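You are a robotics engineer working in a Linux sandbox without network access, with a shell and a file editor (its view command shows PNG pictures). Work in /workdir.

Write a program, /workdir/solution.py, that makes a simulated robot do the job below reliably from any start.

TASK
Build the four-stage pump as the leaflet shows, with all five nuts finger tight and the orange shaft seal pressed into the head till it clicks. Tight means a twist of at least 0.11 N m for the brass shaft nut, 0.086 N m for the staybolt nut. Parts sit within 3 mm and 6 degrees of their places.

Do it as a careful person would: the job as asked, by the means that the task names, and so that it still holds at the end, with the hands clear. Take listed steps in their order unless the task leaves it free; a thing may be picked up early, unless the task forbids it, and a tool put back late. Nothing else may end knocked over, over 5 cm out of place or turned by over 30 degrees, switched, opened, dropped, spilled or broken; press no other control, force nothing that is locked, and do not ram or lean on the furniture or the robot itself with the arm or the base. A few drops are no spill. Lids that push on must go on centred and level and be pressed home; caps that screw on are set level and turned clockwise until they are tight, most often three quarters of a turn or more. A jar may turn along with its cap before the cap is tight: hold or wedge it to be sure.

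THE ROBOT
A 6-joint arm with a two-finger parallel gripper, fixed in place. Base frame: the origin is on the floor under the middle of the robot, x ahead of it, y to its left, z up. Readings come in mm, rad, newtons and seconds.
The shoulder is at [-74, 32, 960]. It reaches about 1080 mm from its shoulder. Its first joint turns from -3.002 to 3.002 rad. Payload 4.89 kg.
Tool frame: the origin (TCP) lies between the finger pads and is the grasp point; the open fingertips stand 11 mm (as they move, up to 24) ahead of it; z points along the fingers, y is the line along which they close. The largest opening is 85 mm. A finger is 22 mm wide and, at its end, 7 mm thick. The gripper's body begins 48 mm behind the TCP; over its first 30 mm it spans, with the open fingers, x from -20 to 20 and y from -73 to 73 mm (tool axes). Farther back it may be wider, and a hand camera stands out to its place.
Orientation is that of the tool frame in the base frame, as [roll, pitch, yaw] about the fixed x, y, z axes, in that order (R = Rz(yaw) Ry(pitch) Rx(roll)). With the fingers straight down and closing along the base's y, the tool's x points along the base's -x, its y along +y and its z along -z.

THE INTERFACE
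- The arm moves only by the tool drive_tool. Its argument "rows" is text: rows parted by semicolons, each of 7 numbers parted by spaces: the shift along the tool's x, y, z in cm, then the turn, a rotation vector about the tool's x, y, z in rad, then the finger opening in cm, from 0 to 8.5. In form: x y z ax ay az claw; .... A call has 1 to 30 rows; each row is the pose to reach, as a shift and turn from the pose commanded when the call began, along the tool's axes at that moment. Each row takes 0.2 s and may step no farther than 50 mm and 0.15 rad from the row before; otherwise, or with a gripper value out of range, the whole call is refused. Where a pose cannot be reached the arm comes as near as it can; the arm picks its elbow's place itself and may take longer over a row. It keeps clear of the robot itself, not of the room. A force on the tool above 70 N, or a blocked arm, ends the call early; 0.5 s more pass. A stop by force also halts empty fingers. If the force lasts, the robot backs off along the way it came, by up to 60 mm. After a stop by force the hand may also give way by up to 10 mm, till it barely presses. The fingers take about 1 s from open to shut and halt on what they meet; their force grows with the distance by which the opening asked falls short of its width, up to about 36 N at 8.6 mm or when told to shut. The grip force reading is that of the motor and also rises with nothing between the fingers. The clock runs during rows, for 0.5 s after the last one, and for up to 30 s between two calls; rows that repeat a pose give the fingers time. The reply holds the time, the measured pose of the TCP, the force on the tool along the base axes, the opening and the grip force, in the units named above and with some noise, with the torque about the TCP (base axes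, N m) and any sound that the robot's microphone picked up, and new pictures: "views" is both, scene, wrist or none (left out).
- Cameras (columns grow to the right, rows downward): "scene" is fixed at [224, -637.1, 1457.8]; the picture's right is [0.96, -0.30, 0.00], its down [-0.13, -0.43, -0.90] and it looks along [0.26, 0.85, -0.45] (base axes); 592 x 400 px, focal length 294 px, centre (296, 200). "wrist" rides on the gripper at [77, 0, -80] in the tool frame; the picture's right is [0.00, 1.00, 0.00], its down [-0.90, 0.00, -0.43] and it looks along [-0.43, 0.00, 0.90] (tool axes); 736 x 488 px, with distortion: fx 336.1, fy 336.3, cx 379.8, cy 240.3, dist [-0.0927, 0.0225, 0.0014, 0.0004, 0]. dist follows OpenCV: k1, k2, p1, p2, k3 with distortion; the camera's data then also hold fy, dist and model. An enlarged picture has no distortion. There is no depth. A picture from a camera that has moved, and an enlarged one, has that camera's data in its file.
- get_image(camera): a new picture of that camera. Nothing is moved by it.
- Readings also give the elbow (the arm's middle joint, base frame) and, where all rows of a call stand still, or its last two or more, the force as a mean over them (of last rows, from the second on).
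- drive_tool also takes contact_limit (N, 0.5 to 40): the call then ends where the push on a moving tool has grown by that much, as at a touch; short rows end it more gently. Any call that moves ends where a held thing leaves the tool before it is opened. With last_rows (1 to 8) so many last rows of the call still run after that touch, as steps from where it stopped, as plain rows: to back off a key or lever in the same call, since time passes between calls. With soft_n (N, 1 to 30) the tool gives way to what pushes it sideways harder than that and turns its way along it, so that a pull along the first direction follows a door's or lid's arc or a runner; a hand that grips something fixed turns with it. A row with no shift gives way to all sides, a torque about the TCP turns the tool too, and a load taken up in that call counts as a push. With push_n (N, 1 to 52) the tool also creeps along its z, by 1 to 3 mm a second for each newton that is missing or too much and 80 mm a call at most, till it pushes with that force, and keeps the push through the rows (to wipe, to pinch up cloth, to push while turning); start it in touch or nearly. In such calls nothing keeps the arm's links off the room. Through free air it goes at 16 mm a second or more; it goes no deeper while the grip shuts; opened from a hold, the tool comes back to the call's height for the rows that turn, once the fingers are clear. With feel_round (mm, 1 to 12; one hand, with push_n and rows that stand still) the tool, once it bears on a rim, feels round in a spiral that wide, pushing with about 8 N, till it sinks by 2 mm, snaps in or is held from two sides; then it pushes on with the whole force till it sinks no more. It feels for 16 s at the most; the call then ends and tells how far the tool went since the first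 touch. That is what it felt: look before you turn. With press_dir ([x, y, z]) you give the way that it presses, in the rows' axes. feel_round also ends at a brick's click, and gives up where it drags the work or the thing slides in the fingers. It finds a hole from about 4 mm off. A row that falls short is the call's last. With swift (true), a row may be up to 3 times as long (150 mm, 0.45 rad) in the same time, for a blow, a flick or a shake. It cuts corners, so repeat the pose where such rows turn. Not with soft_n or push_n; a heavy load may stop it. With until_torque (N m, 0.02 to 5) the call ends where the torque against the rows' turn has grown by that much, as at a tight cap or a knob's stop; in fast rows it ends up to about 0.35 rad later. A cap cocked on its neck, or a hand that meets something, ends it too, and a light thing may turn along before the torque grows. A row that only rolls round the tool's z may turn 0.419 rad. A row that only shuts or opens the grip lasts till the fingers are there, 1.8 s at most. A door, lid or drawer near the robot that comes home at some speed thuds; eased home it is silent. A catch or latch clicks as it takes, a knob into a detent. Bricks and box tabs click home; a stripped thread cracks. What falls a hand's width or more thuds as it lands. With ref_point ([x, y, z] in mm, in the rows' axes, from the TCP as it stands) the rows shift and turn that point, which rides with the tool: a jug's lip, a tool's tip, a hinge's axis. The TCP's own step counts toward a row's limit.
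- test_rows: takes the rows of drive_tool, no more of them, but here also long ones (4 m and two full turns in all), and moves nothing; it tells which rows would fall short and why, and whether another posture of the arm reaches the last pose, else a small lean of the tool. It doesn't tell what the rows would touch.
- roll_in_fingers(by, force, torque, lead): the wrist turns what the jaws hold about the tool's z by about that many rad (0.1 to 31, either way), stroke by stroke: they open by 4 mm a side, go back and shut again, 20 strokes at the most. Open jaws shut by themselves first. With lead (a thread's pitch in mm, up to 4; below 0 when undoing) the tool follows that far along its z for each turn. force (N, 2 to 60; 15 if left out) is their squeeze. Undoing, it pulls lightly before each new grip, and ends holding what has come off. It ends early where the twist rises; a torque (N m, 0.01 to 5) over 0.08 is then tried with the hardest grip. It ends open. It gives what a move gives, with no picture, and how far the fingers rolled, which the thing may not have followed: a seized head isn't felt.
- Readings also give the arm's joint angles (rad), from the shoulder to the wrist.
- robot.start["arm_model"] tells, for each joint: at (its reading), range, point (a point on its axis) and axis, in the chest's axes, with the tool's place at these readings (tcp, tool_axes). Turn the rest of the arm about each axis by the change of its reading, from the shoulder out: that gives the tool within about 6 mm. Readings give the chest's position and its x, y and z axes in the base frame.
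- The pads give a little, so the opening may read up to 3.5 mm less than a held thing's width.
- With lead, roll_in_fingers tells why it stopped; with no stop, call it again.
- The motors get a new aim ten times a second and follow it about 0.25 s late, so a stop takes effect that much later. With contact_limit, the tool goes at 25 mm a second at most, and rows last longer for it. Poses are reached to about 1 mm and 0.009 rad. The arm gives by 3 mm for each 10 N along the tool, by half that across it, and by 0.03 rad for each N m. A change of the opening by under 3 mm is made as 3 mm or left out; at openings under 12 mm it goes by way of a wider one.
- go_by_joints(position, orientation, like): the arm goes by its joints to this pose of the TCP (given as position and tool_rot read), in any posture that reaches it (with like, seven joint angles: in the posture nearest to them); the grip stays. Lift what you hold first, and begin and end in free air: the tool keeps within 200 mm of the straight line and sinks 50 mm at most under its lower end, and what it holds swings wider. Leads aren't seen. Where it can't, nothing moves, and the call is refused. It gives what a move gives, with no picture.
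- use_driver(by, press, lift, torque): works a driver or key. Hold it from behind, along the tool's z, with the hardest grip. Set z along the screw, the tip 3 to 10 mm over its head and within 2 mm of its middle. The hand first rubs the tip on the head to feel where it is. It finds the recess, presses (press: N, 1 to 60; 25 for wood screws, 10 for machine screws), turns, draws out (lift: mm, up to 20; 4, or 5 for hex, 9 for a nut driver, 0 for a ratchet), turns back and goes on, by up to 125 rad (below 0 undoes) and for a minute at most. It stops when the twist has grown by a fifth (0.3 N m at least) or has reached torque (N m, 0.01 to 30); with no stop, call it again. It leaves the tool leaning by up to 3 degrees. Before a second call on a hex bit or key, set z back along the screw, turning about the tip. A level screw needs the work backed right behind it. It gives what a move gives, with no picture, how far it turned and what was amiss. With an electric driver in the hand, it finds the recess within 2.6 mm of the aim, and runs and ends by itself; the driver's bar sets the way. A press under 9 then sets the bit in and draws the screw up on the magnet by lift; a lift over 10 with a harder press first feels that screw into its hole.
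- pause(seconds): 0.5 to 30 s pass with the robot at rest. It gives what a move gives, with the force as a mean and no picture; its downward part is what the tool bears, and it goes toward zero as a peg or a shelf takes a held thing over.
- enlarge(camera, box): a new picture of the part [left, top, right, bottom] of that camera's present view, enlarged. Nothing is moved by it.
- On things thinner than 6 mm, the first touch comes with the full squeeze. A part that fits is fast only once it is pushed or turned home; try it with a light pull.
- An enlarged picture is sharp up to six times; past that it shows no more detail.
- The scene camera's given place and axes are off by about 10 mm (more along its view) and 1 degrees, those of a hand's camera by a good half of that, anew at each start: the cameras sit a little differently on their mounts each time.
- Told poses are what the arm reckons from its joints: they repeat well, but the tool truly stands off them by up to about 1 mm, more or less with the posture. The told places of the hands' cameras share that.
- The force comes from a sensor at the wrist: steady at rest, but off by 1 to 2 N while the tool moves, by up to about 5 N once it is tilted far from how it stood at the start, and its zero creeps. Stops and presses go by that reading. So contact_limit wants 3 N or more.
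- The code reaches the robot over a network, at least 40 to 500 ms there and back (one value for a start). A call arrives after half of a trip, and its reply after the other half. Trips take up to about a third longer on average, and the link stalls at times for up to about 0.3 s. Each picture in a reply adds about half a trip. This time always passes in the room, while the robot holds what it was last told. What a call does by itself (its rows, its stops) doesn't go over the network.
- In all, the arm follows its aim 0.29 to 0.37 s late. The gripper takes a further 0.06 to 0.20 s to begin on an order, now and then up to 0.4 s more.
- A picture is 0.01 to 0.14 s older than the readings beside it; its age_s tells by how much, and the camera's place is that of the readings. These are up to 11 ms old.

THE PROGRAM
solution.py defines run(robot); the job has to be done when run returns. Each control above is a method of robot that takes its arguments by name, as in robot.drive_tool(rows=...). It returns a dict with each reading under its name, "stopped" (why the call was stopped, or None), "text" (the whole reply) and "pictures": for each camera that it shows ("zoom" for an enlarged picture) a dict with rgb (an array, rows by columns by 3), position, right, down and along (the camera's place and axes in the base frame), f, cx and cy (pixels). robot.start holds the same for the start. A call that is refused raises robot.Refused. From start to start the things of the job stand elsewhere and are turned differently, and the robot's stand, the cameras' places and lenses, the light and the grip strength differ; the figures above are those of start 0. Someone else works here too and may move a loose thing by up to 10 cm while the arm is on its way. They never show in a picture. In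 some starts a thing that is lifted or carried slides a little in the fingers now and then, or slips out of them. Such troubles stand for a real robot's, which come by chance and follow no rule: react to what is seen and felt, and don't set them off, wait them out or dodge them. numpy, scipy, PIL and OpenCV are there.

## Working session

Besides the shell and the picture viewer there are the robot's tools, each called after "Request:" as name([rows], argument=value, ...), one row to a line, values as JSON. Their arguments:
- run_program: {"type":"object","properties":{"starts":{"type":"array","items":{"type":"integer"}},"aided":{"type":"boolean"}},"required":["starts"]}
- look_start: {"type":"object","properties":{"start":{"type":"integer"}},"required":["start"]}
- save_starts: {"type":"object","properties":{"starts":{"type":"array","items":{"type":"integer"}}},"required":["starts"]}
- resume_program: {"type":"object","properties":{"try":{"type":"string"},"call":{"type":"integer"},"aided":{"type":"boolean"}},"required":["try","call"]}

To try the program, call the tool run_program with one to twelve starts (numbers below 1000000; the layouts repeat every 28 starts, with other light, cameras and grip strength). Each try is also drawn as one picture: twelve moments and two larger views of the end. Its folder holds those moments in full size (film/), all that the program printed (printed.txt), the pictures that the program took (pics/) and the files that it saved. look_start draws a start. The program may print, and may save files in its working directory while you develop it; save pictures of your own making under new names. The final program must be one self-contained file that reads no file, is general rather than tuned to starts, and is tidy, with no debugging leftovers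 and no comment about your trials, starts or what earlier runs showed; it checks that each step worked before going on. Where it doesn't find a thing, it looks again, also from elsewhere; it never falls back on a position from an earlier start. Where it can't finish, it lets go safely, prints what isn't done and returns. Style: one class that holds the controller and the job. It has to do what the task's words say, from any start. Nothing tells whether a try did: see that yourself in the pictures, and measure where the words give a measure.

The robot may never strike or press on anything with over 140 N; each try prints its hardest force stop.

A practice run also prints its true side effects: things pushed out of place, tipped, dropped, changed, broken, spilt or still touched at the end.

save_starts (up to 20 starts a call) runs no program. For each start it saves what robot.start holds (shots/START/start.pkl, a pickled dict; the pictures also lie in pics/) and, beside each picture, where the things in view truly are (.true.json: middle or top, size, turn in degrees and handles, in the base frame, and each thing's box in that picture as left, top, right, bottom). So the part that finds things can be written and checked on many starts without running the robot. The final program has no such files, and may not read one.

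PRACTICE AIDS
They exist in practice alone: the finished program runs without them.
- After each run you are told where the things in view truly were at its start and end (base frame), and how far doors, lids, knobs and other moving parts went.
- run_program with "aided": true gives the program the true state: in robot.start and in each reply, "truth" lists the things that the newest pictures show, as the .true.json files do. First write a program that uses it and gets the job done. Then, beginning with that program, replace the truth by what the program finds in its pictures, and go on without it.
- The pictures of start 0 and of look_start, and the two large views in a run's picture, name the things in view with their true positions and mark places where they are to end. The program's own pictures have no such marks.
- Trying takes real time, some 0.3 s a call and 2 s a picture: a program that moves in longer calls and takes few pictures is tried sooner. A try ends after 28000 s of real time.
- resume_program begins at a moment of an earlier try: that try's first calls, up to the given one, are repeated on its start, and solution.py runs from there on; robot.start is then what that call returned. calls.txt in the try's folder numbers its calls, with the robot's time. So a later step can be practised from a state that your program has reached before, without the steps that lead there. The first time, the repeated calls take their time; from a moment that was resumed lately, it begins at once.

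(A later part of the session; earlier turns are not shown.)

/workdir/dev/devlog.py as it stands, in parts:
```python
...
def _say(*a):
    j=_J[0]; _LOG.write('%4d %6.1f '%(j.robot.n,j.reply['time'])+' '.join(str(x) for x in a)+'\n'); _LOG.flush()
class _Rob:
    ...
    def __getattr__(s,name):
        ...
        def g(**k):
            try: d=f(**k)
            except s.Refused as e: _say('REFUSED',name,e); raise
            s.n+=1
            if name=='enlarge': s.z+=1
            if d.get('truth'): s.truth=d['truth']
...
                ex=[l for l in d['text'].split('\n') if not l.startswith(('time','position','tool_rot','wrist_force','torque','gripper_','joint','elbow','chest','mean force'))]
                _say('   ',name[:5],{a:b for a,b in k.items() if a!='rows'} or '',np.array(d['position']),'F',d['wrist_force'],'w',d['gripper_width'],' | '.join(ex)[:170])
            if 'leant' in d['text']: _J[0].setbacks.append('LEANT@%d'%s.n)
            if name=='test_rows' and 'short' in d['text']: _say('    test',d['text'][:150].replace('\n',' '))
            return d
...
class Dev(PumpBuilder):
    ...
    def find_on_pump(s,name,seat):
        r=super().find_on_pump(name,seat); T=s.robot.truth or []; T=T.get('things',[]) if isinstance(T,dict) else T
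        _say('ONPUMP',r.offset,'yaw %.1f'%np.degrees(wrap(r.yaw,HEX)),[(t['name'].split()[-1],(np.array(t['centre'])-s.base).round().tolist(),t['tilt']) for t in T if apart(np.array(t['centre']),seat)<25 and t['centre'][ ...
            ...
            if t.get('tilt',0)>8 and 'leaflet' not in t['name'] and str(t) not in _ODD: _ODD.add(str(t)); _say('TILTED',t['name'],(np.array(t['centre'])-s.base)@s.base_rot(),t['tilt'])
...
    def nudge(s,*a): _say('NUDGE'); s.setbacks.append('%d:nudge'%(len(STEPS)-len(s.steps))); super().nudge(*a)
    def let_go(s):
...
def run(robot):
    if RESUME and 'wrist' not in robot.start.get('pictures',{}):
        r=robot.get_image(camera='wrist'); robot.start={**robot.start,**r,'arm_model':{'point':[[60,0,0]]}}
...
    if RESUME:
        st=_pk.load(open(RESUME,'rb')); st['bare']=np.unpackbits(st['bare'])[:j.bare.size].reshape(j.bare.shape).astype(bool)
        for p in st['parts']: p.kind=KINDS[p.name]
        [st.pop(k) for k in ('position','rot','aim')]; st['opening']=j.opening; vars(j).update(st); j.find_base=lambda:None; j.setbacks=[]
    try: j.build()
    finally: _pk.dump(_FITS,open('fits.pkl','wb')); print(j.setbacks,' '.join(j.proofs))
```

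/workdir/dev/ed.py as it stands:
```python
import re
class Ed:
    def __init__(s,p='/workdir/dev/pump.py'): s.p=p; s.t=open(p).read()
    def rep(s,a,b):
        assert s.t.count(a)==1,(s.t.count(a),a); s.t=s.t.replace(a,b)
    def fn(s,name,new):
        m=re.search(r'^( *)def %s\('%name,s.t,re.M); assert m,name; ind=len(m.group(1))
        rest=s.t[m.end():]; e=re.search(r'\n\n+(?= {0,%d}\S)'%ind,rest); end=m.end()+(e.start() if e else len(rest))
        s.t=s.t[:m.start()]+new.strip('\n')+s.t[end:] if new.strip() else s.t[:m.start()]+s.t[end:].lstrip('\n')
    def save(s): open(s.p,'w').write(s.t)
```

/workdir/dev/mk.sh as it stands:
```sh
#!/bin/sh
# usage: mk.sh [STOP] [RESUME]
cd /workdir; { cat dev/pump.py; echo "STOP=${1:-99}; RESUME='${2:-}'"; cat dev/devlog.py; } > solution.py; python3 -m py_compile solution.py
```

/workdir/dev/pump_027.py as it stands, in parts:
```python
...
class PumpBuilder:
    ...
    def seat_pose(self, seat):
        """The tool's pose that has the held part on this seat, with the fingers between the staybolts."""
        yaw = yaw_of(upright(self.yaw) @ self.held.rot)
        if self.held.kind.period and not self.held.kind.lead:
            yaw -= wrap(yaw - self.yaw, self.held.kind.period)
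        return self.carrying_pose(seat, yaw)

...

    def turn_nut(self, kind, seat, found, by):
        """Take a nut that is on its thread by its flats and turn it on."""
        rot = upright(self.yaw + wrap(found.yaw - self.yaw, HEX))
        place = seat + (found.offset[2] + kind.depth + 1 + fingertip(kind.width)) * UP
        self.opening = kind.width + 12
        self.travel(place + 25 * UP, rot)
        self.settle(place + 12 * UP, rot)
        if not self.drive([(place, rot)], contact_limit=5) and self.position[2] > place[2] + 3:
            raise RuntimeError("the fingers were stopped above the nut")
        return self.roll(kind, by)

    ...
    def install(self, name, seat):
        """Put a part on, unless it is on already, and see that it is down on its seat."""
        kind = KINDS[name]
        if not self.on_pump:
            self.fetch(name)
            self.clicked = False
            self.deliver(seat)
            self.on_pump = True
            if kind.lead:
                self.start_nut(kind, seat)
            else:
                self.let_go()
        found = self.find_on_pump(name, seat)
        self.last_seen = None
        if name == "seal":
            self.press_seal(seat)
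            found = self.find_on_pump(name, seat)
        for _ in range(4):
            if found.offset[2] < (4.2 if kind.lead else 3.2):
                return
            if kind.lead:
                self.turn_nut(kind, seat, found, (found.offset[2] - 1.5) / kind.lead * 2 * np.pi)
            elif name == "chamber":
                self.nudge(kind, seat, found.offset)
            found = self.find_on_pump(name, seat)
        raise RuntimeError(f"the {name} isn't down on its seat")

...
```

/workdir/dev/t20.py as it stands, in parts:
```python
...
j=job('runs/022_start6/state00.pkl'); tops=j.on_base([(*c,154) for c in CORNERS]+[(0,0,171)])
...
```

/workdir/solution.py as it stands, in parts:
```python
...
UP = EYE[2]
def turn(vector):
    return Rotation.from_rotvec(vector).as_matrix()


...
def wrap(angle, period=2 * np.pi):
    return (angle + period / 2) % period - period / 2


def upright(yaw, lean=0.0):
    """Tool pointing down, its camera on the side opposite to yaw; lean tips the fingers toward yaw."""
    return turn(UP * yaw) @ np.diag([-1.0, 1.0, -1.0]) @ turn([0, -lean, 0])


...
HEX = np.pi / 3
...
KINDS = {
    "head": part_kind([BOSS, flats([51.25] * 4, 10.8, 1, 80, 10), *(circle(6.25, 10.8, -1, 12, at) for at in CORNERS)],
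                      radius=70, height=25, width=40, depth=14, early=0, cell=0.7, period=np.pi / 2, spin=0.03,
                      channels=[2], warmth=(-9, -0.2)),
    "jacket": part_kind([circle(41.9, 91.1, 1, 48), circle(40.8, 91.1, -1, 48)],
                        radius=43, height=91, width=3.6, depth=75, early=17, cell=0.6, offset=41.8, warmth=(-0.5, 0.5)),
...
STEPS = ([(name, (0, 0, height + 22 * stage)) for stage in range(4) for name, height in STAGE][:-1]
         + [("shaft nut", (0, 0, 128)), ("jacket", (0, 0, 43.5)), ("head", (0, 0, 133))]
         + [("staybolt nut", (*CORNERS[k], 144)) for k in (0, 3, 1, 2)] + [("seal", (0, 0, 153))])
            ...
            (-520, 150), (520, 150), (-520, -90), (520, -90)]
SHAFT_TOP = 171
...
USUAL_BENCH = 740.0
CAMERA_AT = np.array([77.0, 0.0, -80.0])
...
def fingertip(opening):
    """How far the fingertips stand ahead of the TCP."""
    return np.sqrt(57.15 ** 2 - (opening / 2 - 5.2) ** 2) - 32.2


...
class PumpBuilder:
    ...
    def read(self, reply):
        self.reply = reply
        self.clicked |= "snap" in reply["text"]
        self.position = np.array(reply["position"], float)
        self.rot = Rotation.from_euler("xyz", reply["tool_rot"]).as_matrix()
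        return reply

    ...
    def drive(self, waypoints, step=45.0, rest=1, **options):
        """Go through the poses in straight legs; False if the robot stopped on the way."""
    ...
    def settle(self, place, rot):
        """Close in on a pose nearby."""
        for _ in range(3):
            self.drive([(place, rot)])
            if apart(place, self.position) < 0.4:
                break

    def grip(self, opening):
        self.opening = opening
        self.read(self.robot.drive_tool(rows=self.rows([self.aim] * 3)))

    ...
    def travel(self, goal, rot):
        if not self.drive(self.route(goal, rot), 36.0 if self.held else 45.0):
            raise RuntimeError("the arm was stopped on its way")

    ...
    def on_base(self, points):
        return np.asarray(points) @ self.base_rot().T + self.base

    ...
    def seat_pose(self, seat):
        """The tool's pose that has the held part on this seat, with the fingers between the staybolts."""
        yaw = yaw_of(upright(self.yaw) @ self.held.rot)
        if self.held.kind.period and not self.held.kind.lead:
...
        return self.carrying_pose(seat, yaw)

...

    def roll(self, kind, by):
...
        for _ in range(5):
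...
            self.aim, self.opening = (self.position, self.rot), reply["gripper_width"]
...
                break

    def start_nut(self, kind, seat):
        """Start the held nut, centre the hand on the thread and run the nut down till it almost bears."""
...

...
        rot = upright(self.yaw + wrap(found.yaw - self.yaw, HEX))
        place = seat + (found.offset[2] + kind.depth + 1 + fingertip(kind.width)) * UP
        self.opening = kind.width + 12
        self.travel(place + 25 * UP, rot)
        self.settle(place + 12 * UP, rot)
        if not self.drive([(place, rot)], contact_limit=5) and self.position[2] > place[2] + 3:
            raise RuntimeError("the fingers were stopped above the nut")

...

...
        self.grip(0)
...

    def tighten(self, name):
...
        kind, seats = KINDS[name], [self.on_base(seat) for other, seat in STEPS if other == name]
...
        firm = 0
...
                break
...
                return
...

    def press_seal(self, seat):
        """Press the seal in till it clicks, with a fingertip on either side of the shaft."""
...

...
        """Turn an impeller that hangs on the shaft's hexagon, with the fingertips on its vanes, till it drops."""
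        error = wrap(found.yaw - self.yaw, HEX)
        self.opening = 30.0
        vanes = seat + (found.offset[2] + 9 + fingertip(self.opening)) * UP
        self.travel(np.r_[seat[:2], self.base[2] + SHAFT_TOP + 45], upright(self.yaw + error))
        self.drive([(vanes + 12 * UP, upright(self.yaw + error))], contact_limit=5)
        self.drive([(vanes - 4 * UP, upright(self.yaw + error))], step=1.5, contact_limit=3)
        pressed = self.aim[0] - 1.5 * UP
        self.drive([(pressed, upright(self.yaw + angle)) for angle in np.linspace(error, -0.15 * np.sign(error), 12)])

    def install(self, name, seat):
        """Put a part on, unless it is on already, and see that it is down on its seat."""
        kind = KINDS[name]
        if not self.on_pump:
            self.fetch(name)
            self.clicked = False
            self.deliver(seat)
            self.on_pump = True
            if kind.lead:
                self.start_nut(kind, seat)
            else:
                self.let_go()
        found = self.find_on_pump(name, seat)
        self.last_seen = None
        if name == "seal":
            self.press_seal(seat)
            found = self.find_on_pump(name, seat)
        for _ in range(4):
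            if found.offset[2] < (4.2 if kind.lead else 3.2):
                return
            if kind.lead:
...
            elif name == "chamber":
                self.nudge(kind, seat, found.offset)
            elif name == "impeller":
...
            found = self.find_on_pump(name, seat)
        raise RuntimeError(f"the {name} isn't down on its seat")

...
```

Request:
run_program(starts=[6,15,21,22,13,4], aided=true)

```text
start 6: the program ran to its end; ended at 795 s after 316 calls; force stops 0; side effects: none; picture: runs/036_start6/film.png
truly, at the start (base frame, mm): stage chamber middle [76.0, 770.0, 753.0], turned -117.0 degrees; stage impeller middle [668.0, 236.0, 746.0], turned 157.0 degrees; stage chamber middle [396.0, 942.0, 753.0], turned -3.0 degrees; stage impeller middle [343.0, 447.0, 746.0], turned 103.0 degrees; spacer sleeve middle [526.0, 648.0, 745.0], turned 121.0 degrees; stage chamber middle [329.0, 827.0, 753.0], turned -49.0 degrees; stage impeller middle [783.0, 371.0, 746.0], turned 22.0 degrees; spacer sleeve middle [410.0, 748.0, 745.0], turned 145.0 degrees; stage chamber middle [253.0, 652.0, 753.0], turned -108.0 degrees; stage impeller middle [537.0, 360.0, 746.0], turned 8.0 degrees; outer jacket middle [99.0, 911.0, 786.0], turned 43.0 degrees; pump head middle [840.0, 253.0, 752.0], turned -62.0 degrees; brass shaft nut middle [295.0, 560.0, 745.0], turned -173.0 degrees; orange shaft seal middle [473.0, 701.0, 745.0], turned -47.0 degrees; staybolt nut middle [558.0, 758.0, 745.0], turned 162.0 degrees; staybolt nut middle [609.0, 300.0, 745.0], turned 48.0 degrees
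truly, at the end (base frame, mm): stage chamber middle [435.0, 576.0, 818.0], turned -152.0 degrees; stage chamber middle [435.0, 576.0, 862.0], turned -8.0 degrees; stage chamber middle [435.0, 576.0, 840.0], turned -67.0 degrees; stage impeller middle [435.0, 576.0, 862.0], turned 69.0 degrees; stage chamber middle [435.0, 576.0, 796.0], turned -122.0 degrees; outer jacket middle [99.0, 911.0, 786.0], turned 43.0 degrees; pump head middle [840.0, 253.0, 752.0], turned -62.0 degrees; brass shaft nut middle [435.0, 576.0, 873.0], turned 109.0 degrees; orange shaft seal middle [473.0, 701.0, 745.0], turned -47.0 degrees; staybolt nut middle [558.0, 758.0, 745.0], turned 162.0 degrees; staybolt nut middle [609.0, 300.0, 745.0], turned 48.0 degrees; staybolt nut middle [651.0, 459.0, 745.0], turned 28.0 degrees; staybolt nut middle [585.0, 673.0, 745.0], turned -51.0 degrees; leaflet middle [781.0, 760.0, 873.0], turned -47.0 degrees
roll 3.00 False [('imp', 818.0, -30), ('imp', 840.0, 29), ('imp', 862.0, 27), ('imp', 796.0, -30), ('nut', 883.0, -7.0)]
roll 32.18 False [('imp', 818.0, -30), ('imp', 840.0, 29), ('imp', 862.0, 27), ('imp', 796.0, -30), ('nut', 874.0, -52.0)]
roll 3.16 True [('imp', 818.0, 29), ('imp', 840.0, 27), ('imp', 862.0, 26), ('imp', 796.0, -30), ('nut', 873.0, 112.0)]
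roll 0.00 True [('imp', 818.0, 28), ('imp', 840.0, 27), ('imp', 862.0, 25), ('imp', 796.0, 29), ('nut', 873.0, 111.0)]
CHECK shaft nut [[('imp', 818.0, 28), ('imp', 840.0, 27), ('imp', 862.0, 25), ('imp', 796.0, 29), ('nut', 873.0, 111.0)], 0.11, 0.17, 0.21, 0.25] [('imp', 818.0, 28), ('imp', 840.0, 26), ('imp', 862.0, 24), ('imp', 796.0, 29), ('nut', 873.0, 109.0)] grip 28.8
Stopped: checked. Not done: jacket, head, staybolt nut, staybolt nut, staybolt nut, staybolt nut, seal.
[]

start 15: the program ran to its end; ended at 754 s after 361 calls; force stops 0; side effects: none; picture: runs/036_start15/film.png
truly, at the start (base frame, mm): stage chamber middle [458.0, 764.0, 753.0], turned 79.0 degrees; stage impeller middle [618.0, 793.0, 746.0], turned 139.0 degrees; spacer sleeve middle [479.0, 400.0, 745.0], turned -79.0 degrees; stage chamber middle [411.0, 896.0, 753.0], turned -78.0 degrees; stage impeller middle [409.0, 457.0, 746.0], turned 170.0 degrees; spacer sleeve middle [319.0, 543.0, 745.0], turned 137.0 degrees; stage chamber middle [281.0, 622.0, 753.0], turned 71.0 degrees; stage impeller middle [632.0, 317.0, 746.0], turned 18.0 degrees; spacer sleeve middle [90.0, 837.0, 745.0], turned 80.0 degrees; stage chamber middle [195.0, 746.0, 753.0], turned 75.0 degrees; stage impeller middle [629.0, 446.0, 746.0], turned -44.0 degrees; outer jacket middle [235.0, 937.0, 786.0], turned 70.0 degrees; pump head middle [686.0, 560.0, 752.0], turned -59.0 degrees; brass shaft nut middle [340.0, 681.0, 745.0], turned 95.0 degrees; orange shaft seal middle [546.0, 512.0, 745.0], turned -27.0 degrees; staybolt nut middle [784.0, 249.0, 745.0], turned 15.0 degrees
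truly, at the end (base frame, mm): stage chamber middle [470.0, 611.0, 840.0], turned 74.0 degrees; stage impeller middle [470.0, 612.0, 862.0], turned 73.0 degrees; stage chamber middle [470.0, 611.0, 862.0], turned -64.0 degrees; stage chamber middle [471.0, 612.0, 796.0], turned 41.0 degrees; stage chamber middle [470.0, 612.0, 818.0], turned 49.0 degrees; outer jacket middle [235.0, 937.0, 786.0], turned 70.0 degrees; pump head middle [686.0, 560.0, 752.0], turned -59.0 degrees; brass shaft nut middle [470.0, 612.0, 873.0], turned 66.0 degrees; orange shaft seal middle [546.0, 512.0, 745.0], turned -27.0 degrees; staybolt nut middle [816.0, 503.0, 745.0], turned 103.0 degrees; staybolt nut middle [897.0, 578.0, 745.0], turned -121.0 degrees; leaflet middle [769.0, 872.0, 873.0], turned -40.0 degrees
roll 3.00 False [('imp', 862.0, 30), ('imp', 796.0, 30), ('imp', 818.0, 30), ('imp', 840.0, 30), ('nut', 883.0, -67.0)]
roll 32.18 False [('imp', 862.0, 30), ('imp', 796.0, 30), ('imp', 818.0, 30), ('imp', 840.0, 30), ('nut', 874.0, -111.0)]
roll 2.27 True [('imp', 862.0, 29), ('imp', 796.0, 30), ('imp', 818.0, 30), ('imp', 840.0, 30), ('nut', 873.0, 72.0)]
roll 0.02 True [('imp', 862.0, 30), ('imp', 796.0, 30), ('imp', 818.0, 30), ('imp', 840.0, 30), ('nut', 873.0, 68.0)]
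CHECK shaft nut [[('imp', 862.0, 30), ('imp', 796.0, 30), ('imp', 818.0, 30), ('imp', 840.0, 30), ('nut', 873.0, 68.0)], 0.05, 0.17, 0.15, 0.26] [('imp', 862.0, 28), ('imp', 796.0, 30), ('imp', 818.0, 30), ('imp', 840.0, 29), ('nut', 873.0, 66.0)] grip 42.1
Stopped: checked. Not done: jacket, head, staybolt nut, staybolt nut, staybolt nut, staybolt nut, seal.
['10:the impeller slipped out of the fingers', '10:the impeller slipped out of the fingers']

start 21: the program ran to its end; ended at 759 s after 321 calls; force stops 0; side effects: none; picture: runs/036_start21/film.png
truly, at the start (base frame, mm): stage chamber middle [592.0, 58.0, 753.0], turned 129.0 degrees; stage impeller middle [548.0, -262.0, 746.0], turned 47.0 degrees; spacer sleeve middle [755.0, 21.0, 745.0], turned 25.0 degrees; stage chamber middle [626.0, 171.0, 753.0], turned -85.0 degrees; stage impeller middle [678.0, -577.0, 746.0], turned -170.0 degrees; spacer sleeve middle [338.0, -90.0, 745.0], turned -3.0 degrees; stage chamber middle [469.0, 103.0, 753.0], turned 87.0 degrees; stage impeller middle [647.0, -97.0, 746.0], turned 143.0 degrees; spacer sleeve middle [815.0, 194.0, 745.0], turned 162.0 degrees; stage chamber middle [359.0, 114.0, 753.0], turned 137.0 degrees; stage impeller middle [406.0, -561.0, 746.0], turned -25.0 degrees; outer jacket middle [539.0, 402.0, 786.0], turned 101.0 degrees; pump head middle [678.0, -271.0, 752.0], turned 140.0 degrees; orange shaft seal middle [346.0, -139.0, 745.0], turned -125.0 degrees; staybolt nut middle [423.0, -426.0, 745.0], turned 147.0 degrees; staybolt nut middle [443.0, -336.0, 745.0], turned -65.0 degrees
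truly, at the end (base frame, mm): stage chamber middle [515.0, -99.0, 818.0], turned 140.0 degrees; stage chamber middle [515.0, -100.0, 796.0], turned -84.0 degrees; stage impeller middle [515.0, -100.0, 862.0], turned -96.0 degrees; stage chamber middle [515.0, -100.0, 840.0], turned 86.0 degrees; stage chamber middle [515.0, -100.0, 862.0], turned 137.0 degrees; outer jacket middle [539.0, 402.0, 786.0], turned 101.0 degrees; pump head middle [678.0, -271.0, 752.0], turned 140.0 degrees; brass shaft nut middle [515.0, -100.0, 873.0], turned -98.0 degrees; orange shaft seal middle [346.0, -139.0, 745.0], turned -125.0 degrees; staybolt nut middle [443.0, -336.0, 745.0], turned -65.0 degrees; staybolt nut middle [671.0, -380.0, 745.0], turned 105.0 degrees; staybolt nut middle [624.0, -380.0, 745.0], turned -55.0 degrees; leaflet middle [910.0, -52.0, 873.0], turned -87.0 degrees
roll 3.00 False [('imp', 818.0, 30), ('imp', 862.0, 28), ('imp', 796.0, 30), ('imp', 840.0, 30), ('nut', 883.0, 129.0)]
roll 31.59 False [('imp', 818.0, 30), ('imp', 862.0, 28), ('imp', 796.0, 30), ('imp', 840.0, 30), ('nut', 874.0, 119.0)]
roll 3.49 True [('imp', 818.0, 30), ('imp', 862.0, 27), ('imp', 796.0, 30), ('imp', 840.0, 29), ('nut', 873.0, -94.0)]
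roll 0.00 True [('imp', 818.0, 30), ('imp', 862.0, 27), ('imp', 796.0, 30), ('imp', 840.0, 29), ('nut', 873.0, -95.0)]
CHECK shaft nut [[('imp', 818.0, 30), ('imp', 862.0, 27), ('imp', 796.0, 30), ('imp', 840.0, 29), ('nut', 873.0, -95.0)], 0.2, 0.2, 0.21, 0.26] [('imp', 818.0, 29), ('imp', 862.0, 24), ('imp', 796.0, 30), ('imp', 840.0, 27), ('nut', 873.0, -98.0)] grip 35.8
Stopped: checked. Not done: jacket, head, staybolt nut, staybolt nut, staybolt nut, staybolt nut, seal.
[]

start 22: the program ran to its end; ended at 704 s after 297 calls; force stops 0; side effects: none; picture: runs/036_start22/film.png
truly, at the start (base frame, mm): stage chamber middle [255.0, 583.0, 753.0], turned -40.0 degrees; stage impeller middle [546.0, 392.0, 746.0], turned -112.0 degrees; spacer sleeve middle [207.0, 656.0, 745.0], turned 56.0 degrees; stage chamber middle [319.0, 776.0, 753.0], turned -124.0 degrees; stage impeller middle [774.0, 176.0, 746.0], turned 166.0 degrees; spacer sleeve middle [299.0, 656.0, 745.0], turned -52.0 degrees; stage chamber middle [506.0, 682.0, 753.0], turned 101.0 degrees; stage impeller middle [459.0, 317.0, 746.0], turned -39.0 degrees; spacer sleeve middle [38.0, 816.0, 745.0], turned 47.0 degrees; stage chamber middle [79.0, 706.0, 753.0], turned 98.0 degrees; stage impeller middle [567.0, 259.0, 746.0], turned 63.0 degrees; outer jacket middle [214.0, 938.0, 786.0], turned -16.0 degrees; pump head middle [679.0, 436.0, 752.0], turned -51.0 degrees; brass shaft nut middle [462.0, 762.0, 745.0], turned -167.0 degrees; orange shaft seal middle [745.0, 375.0, 745.0], turned -148.0 degrees; staybolt nut middle [730.0, 560.0, 745.0], turned 72.0 degrees
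truly, at the end (base frame, mm): stage chamber middle [434.0, 506.0, 796.0], turned -62.0 degrees; stage chamber middle [435.0, 506.0, 862.0], turned -139.0 degrees; stage impeller middle [435.0, 506.0, 862.0], turned -170.0 degrees; stage chamber middle [434.0, 506.0, 840.0], turned 95.0 degrees; stage chamber middle [434.0, 506.0, 818.0], turned 64.0 degrees; outer jacket middle [214.0, 938.0, 786.0], turned -16.0 degrees; pump head middle [679.0, 436.0, 752.0], turned -51.0 degrees; brass shaft nut middle [435.0, 506.0, 873.0], turned 128.0 degrees; orange shaft seal middle [745.0, 375.0, 745.0], turned -148.0 degrees; staybolt nut middle [730.0, 560.0, 745.0], turned 72.0 degrees; staybolt nut middle [550.0, 604.0, 745.0], turned -162.0 degrees; staybolt nut middle [712.0, 300.0, 745.0], turned -64.0 degrees; leaflet middle [723.0, 762.0, 873.0], turned -45.0 degrees
roll 3.00 False [('imp', 796.0, 30), ('imp', 862.0, 28), ('imp', 840.0, 30), ('imp', 818.0, 30), ('nut', 883.0, -6.0)]
roll 32.18 False [('imp', 796.0, 30), ('imp', 862.0, 28), ('imp', 840.0, 30), ('imp', 818.0, 30), ('nut', 874.0, -51.0)]
roll 2.29 True [('imp', 796.0, 30), ('imp', 862.0, 28), ('imp', 840.0, 30), ('imp', 818.0, 30), ('nut', 873.0, 132.0)]
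roll 0.02 True [('imp', 796.0, 30), ('imp', 862.0, 27), ('imp', 840.0, 29), ('imp', 818.0, 30), ('nut', 873.0, 131.0)]
CHECK shaft nut [[('imp', 796.0, 30), ('imp', 862.0, 27), ('imp', 840.0, 29), ('imp', 818.0, 30), ('nut', 873.0, 131.0)], 0.14, 0.15, 0.21, 0.22] [('imp', 796.0, 29), ('imp', 862.0, 25), ('imp', 840.0, 28), ('imp', 818.0, 29), ('nut', 873.0, 128.0)] grip 32.4
Stopped: checked. Not done: jacket, head, staybolt nut, staybolt nut, staybolt nut, staybolt nut, seal.
['0:nudge']

start 13: the program ran to its end; ended at 706 s after 299 calls; force stops 0; side effects: none; picture: runs/036_start13/film.png
truly, at the start (base frame, mm): stage chamber middle [555.0, 601.0, 753.0], turned -179.0 degrees; stage impeller middle [554.0, 419.0, 746.0], turned -45.0 degrees; spacer sleeve middle [212.0, 514.0, 745.0], turned 23.0 degrees; stage chamber middle [359.0, 849.0, 753.0], turned -34.0 degrees; stage impeller middle [543.0, 285.0, 746.0], turned -59.0 degrees; spacer sleeve middle [437.0, 768.0, 745.0], turned 174.0 degrees; stage chamber middle [294.0, 593.0, 753.0], turned -33.0 degrees; stage impeller middle [428.0, 323.0, 746.0], turned 101.0 degrees; spacer sleeve middle [334.0, 398.0, 745.0], turned 179.0 degrees; stage chamber middle [215.0, 692.0, 753.0], turned -1.0 degrees; stage impeller middle [739.0, 132.0, 746.0], turned 65.0 degrees; outer jacket middle [211.0, 933.0, 786.0], turned 104.0 degrees; pump head middle [673.0, 499.0, 752.0], turned 139.0 degrees; brass shaft nut middle [159.0, 528.0, 745.0], turned 26.0 degrees; orange shaft seal middle [683.0, 367.0, 745.0], turned 1.0 degrees; staybolt nut middle [633.0, 318.0, 745.0], turned -85.0 degrees
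truly, at the end (base frame, mm): stage chamber middle [434.0, 506.0, 840.0], turned -175.0 degrees; stage chamber middle [434.0, 506.0, 862.0], turned -50.0 degrees; stage chamber middle [434.0, 506.0, 796.0], turned -53.0 degrees; stage impeller middle [435.0, 506.0, 862.0], turned 133.0 degrees; stage chamber middle [435.0, 506.0, 818.0], turned -27.0 degrees; outer jacket middle [211.0, 933.0, 786.0], turned 104.0 degrees; pump head middle [673.0, 499.0, 752.0], turned 139.0 degrees; brass shaft nut middle [435.0, 506.0, 873.0], turned 152.0 degrees; orange shaft seal middle [683.0, 367.0, 745.0], turned 1.0 degrees; staybolt nut middle [633.0, 318.0, 745.0], turned -85.0 degrees; staybolt nut middle [767.0, 298.0, 745.0], turned -95.0 degrees; staybolt nut middle [500.0, 206.0, 745.0], turned 96.0 degrees; staybolt nut middle [675.0, 297.0, 745.0], turned -58.0 degrees; leaflet middle [667.0, 800.0, 873.0], turned -39.0 degrees
roll 3.00 False [('imp', 818.0, 29), ('imp', 796.0, -30), ('imp', 862.0, -29), ('imp', 840.0, -29), ('nut', 884.0, 173.0)]
roll 32.18 False [('imp', 818.0, 29), ('imp', 796.0, -30), ('imp', 862.0, -29), ('imp', 840.0, -29), ('nut', 875.0, 128.0)]
roll 5.29 True [('imp', 818.0, 29), ('imp', 796.0, -30), ('imp', 862.0, -30), ('imp', 840.0, -30), ('nut', 873.0, 159.0)]
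roll 0.00 True [('imp', 818.0, 29), ('imp', 796.0, -30), ('imp', 862.0, -30), ('imp', 840.0, -30), ('nut', 873.0, 155.0)]
CHECK shaft nut [[('imp', 818.0, 29), ('imp', 796.0, -30), ('imp', 862.0, -30), ('imp', 840.0, -30), ('nut', 873.0, 155.0)], 0.18, 0.22, 0.26, 0.3] [('imp', 818.0, 28), ('imp', 796.0, -30), ('imp', 862.0, 28), ('imp', 840.0, 29), ('nut', 873.0, 152.0)] grip 39.6
Stopped: checked. Not done: jacket, head, staybolt nut, staybolt nut, staybolt nut, staybolt nut, seal.
[]

start 4: the program ran to its end; ended at 723 s after 329 calls; force stops 0; side effects: none; picture: runs/036_start4/film.png
truly, at the start (base frame, mm): stage chamber middle [613.0, 449.0, 753.0], turned 80.0 degrees; stage impeller middle [744.0, 209.0, 746.0], turned -91.0 degrees; spacer sleeve middle [495.0, 412.0, 745.0], turned -122.0 degrees; stage chamber middle [240.0, 560.0, 753.0], turned 44.0 degrees; stage impeller middle [454.0, 342.0, 746.0], turned -31.0 degrees; spacer sleeve middle [322.0, 503.0, 745.0], turned -136.0 degrees; stage chamber middle [116.0, 762.0, 753.0], turned -119.0 degrees; stage impeller middle [538.0, 264.0, 746.0], turned -179.0 degrees; spacer sleeve middle [529.0, 757.0, 745.0], turned -165.0 degrees; stage chamber middle [264.0, 737.0, 753.0], turned 12.0 degrees; stage impeller middle [362.0, 440.0, 746.0], turned -8.0 degrees; outer jacket middle [346.0, 629.0, 786.0], turned -104.0 degrees; pump head middle [645.0, 622.0, 752.0], turned 150.0 degrees; orange shaft seal middle [769.0, 502.0, 745.0], turned -48.0 degrees; staybolt nut middle [757.0, 432.0, 745.0], turned 4.0 degrees; staybolt nut middle [665.0, 250.0, 745.0], turned -16.0 degrees
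truly, at the end (base frame, mm): stage chamber middle [470.0, 541.0, 818.0], turned 94.0 degrees; stage impeller middle [470.0, 541.0, 862.0], turned -46.0 degrees; stage chamber middle [470.0, 541.0, 796.0], turned 25.0 degrees; stage chamber middle [470.0, 541.0, 840.0], turned -149.0 degrees; stage chamber middle [470.0, 541.0, 862.0], turned -5.0 degrees; outer jacket middle [346.0, 629.0, 786.0], turned -104.0 degrees; pump head middle [645.0, 622.0, 752.0], turned 150.0 degrees; brass shaft nut middle [470.0, 541.0, 873.0], turned 67.0 degrees; orange shaft seal middle [769.0, 502.0, 745.0], turned -48.0 degrees; staybolt nut middle [757.0, 432.0, 745.0], turned 4.0 degrees; staybolt nut middle [695.0, 489.0, 745.0], turned 88.0 degrees; staybolt nut middle [718.0, 530.0, 745.0], turned -145.0 degrees; leaflet middle [807.0, 749.0, 873.0], turned -50.0 degrees
roll 3.00 False [('imp', 862.0, -29), ('imp', 840.0, -30), ('imp', 796.0, -30), ('imp', 818.0, 28), ('nut', 883.0, -67.0)]
roll 32.18 False [('imp', 862.0, -29), ('imp', 840.0, -30), ('imp', 796.0, -30), ('imp', 818.0, 28), ('nut', 874.0, -111.0)]
roll 2.25 True [('imp', 862.0, -29), ('imp', 840.0, -30), ('imp', 796.0, -30), ('imp', 818.0, 28), ('nut', 873.0, 73.0)]
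roll 0.00 True [('imp', 862.0, -29), ('imp', 840.0, -29), ('imp', 796.0, -30), ('imp', 818.0, 28), ('nut', 873.0, 69.0)]
CHECK shaft nut [[('imp', 862.0, -29), ('imp', 840.0, -29), ('imp', 796.0, -30), ('imp', 818.0, 28), ('nut', 873.0, 69.0)], 0.04, 0.12, 0.15, 0.19] [('imp', 862.0, 29), ('imp', 840.0, 29), ('imp', 796.0, -30), ('imp', 818.0, 28), ('nut', 873.0, 67.0)] grip 43.7
Stopped: checked. Not done: jacket, head, staybolt nut, staybolt nut, staybolt nut, staybolt nut, seal.
['5:the grip missed the sleeve', '6:the chamber slipped out of the fingers', '9:the chamber caught on its way down']
```

```bash
cd /workdir && python3 - <<'E'
import sys; sys.path.insert(0,'dev')
from ed import Ed
e=Ed()
e.rep("NUT_TORQUE = 0.32\n","ROLL_TORQUE, FULL_TWIST, LEAST_TWIST = 0.3, 0.22, 0.16\n")
e.fn('roll','''
    def roll(self, kind, by):
        """Turn the nut between the fingers by so much, or till it resists."""
        for _ in range(5):
            reply = self.read(self.robot.roll_in_fingers(by=min(by, 31), lead=kind.lead, torque=ROLL_TORQUE))
            self.aim, self.opening = (self.position, self.rot), reply["gripper_width"]
            by -= reply["fingers rolled"]
            if reply["stopped"] or by < 0.6:
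                break
''')
e.fn('turn_nut','''
    def reach_nut(self, kind, seat, found):
        """Bring the open fingers beside the flats of a nut that is on its thread."""
        rot = upright(self.yaw + wrap(found.yaw - self.yaw, HEX))
        place = seat + (found.offset[2] + kind.depth + 1 + fingertip(kind.width)) * UP
        self.opening = kind.width + 12
        self.travel(place + 25 * UP, rot)
        self.settle(place + 12 * UP, rot)
        if not self.drive([(place, rot)], contact_limit=5) and self.position[2] > place[2] + 3:
            raise RuntimeError("the fingers were stopped above the nut")

    def twist_at_rest(self):
        return np.mean([self.read(self.robot.pause(seconds=0.5))["torque"][2] for _ in range(3)])

    def prove_nut(self, kind):
        """Turn the nut between the fingers on in short steps till it holds the full twist: the twist after each step."""
        zero, twists = self.twist_at_rest(), []
        self.grip(0)
        while len(twists) < 10 and max(twists, default=0) < FULL_TWIST:
            self.drive([(self.aim[0], turn(-0.035 * UP) @ self.aim[1])])
            twists.append(self.twist_at_rest() - zero)
        self.grip(kind.width + 12)
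        return twists
''')
e.fn('tighten','''
    def tighten(self, name):
        """Tighten the nuts of this kind crosswise, then go round till each of them holds its twist with hardly a turn."""
        kind, seats = KINDS[name], [self.on_base(seat) for other, seat in STEPS if other == name]
        for seat in seats:
            self.reach_nut(kind, seat, self.find_on_pump(name, seat))
            self.roll(kind, 15)
        firm = 0
        for seat in seats * 3:
            self.reach_nut(kind, seat, self.find_on_pump(name, seat))
            twists = self.prove_nut(kind)
            if max(twists) < LEAST_TWIST:
                break
            firm = firm + 1 if max(twists[:4]) > LEAST_TWIST else 1
            if firm == len(seats):
                return
        raise RuntimeError(f"a {name} isn't tight yet")
''')
e.rep('''                self.turn_nut(kind, seat, found, (found.offset[2] - 1.5) / kind.lead * 2 * np.pi)
''','''                self.reach_nut(kind, seat, found)
                self.roll(kind, (found.offset[2] - 1.5) / kind.lead * 2 * np.pi)
''')
e.rep('''            yaw -= wrap(yaw - self.yaw, self.held.kind.period)
''','''            yaw -= wrap(yaw - self.yaw - IMPELLER_DRAG * (self.held.name == "impeller"), self.held.kind.period)
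''')
e.rep("SHAFT_TOP = 171\n","SHAFT_TOP = 171\nIMPELLER_DRAG = 0.03  # the shaft nut turns the impellers clockwise within their play\n")
e.rep("def twist(self, seat, found):","def align_impeller(self, seat, found):")
e.rep("self.twist(seat, found)","self.align_impeller(seat, found)")
e.save()
t=open('dev/devlog.py').read()
t=t.replace("    def nudge(s,*a)","""    def prove_nut(s,kind):
        r=super().prove_nut(kind); _say('PROVE',np.array(r)); s.proofs.append('%d:%.2f'%(len(r),max(r))); return r
    def align_impeller(s,*a): _say('ALIGN'); s.setbacks.append('%d:align'%(len(STEPS)-len(s.steps))); super().align_impeller(*a)
    def nudge(s,*a)""",1)
t=t.replace("j=Dev(_Rob(robot)); _J[0]=j; j.setbacks=[]","j=Dev(_Rob(robot)); _J[0]=j; j.setbacks=[]; j.proofs=[]").replace("print(j.setbacks)","print(j.setbacks,' '.join(j.proofs))")
t=t.replace("if name in('drive_tool','roll_in_fingers','pause'):","if name in('drive_tool','roll_in_fingers'):")
open('dev/devlog.py','w').write(t)
E
sh dev/mk.sh; grep -n "NUT_TORQUE\|turn_nut" solution.py; awk '/STEP 9/{p=1} /STEP 10/{exit} p' runs/036_start4/log.txt | sed -e 's/  */ /g' | cut -c1-170 | head -30
```

```text
 227 394.6 STEP 9 chamber
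 228 394.6 PICK chamber [264.25 737.84 739.82] r 766 {'swing': 1.05, 'lean': 0.0, 'ahead': 0.0, 'direct': 1.0, 'cost': 5.22, 'opening': 85.0}
 229 394.6 drive [263.8 738.3 866.8] F [0.1, 0.4, 0.0] w 85.3 
 230 399.4 fit sight chamber 0.92 [263.95 737.49 739.92] d [-0.3 -0.35 0.11] turn [0. 0. 0.]
 231 399.4 drive {'contact_limit': 6} [263.9 737.8 761.8] F [0.0, 0.2, 0.7] w 85.3 
 232 404.9 drive [264. 737.7 762. ] F [-0.3, -0.6, 1.6] w 75.6 
 233 406.8 drive [263.7 737.4 781.4] F [0.0, 0.3, -2.1] w 75.6 
 234 408.4 drive [471. 540.6 947.4] F [-0.2, 0.5, -2.0] w 75.6 
 235 413.1 fit inspect_load chamber 0.50 [470.85 541.33 923.94] d [-0.64 0.53 1.27] turn [-0.07 0.63 -0. ]
 236 413.1 drive [470.2 540.1 938.3] F [0.5, 0.5, -2.5] w 75.6 
 237 414.6 drive [470.2 540.1 938. ] F [0.7, 0.0, -2.5] w 75.6 
 238 415.7 drive [470.9 540.8 937.7] F [0.1, -0.6, -2.3] w 75.6 
 239 416.9 drive {'contact_limit': 12} [470.4 540.7 877. ] F [0.1, 1.0, -2.3] w 75.6 stopped in row 3: the force on the tool changed by as much as was asked; the commande
 239 420.4 SETBACK the chamber caught on its way down
 240 420.4 drive [470.6 540.7 956. ] F [0.1, 0.1, -2.2] w 75.6 
 240 421.7 STEP 9 chamber
 241 421.7 drive [470.5 540.8 949. ] F [0.4, 0.3, -1.6] w 75.6 
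 242 423.4 fit inspect_load chamber 0.44 [470.63 541.1 922.5 ] d [ 0.36 -0.26 3.04] turn [-0.15 -0.24 0. ]
 243 423.4 drive [470.6 540.9 941.2] F [-0.2, 0.5, -1.8] w 75.6 
 244 424.9 drive {'contact_limit': 12} [471. 541.4 876.7] F [0.3, 0.0, -0.5] w 75.6 stopped in row 3: the force on the tool changed by as much as was asked; the commanded
 244 428.7 LETGO chamber [ -0.18 0.75 110.38] held [-0.12 0.27 26.5 ]
 245 428.7 drive [471. 541.4 876.7] F [-0.2, 0.2, -0.3] w 85.3 
 246 430.5 drive [470.6 541.4 950.4] F [0.5, 0.2, 0.1] w 85.3 
 247 431.8 drive [453.1 523.5 955.7] F [0.5, 0.2, 0.2] w 85.3 
 248 433.4 fit find_on_pump chamber 0.86 [471.3 541.77 850.13] d [0.6 0.61 0.82] turn [ 0.05 -0.13 -0. ]
 248 433.4 ONPUMP [-0.01 0.86 0.82] yaw -15.1 [('chamber', [-1.0, -0.0, 122.0], 0)]
```

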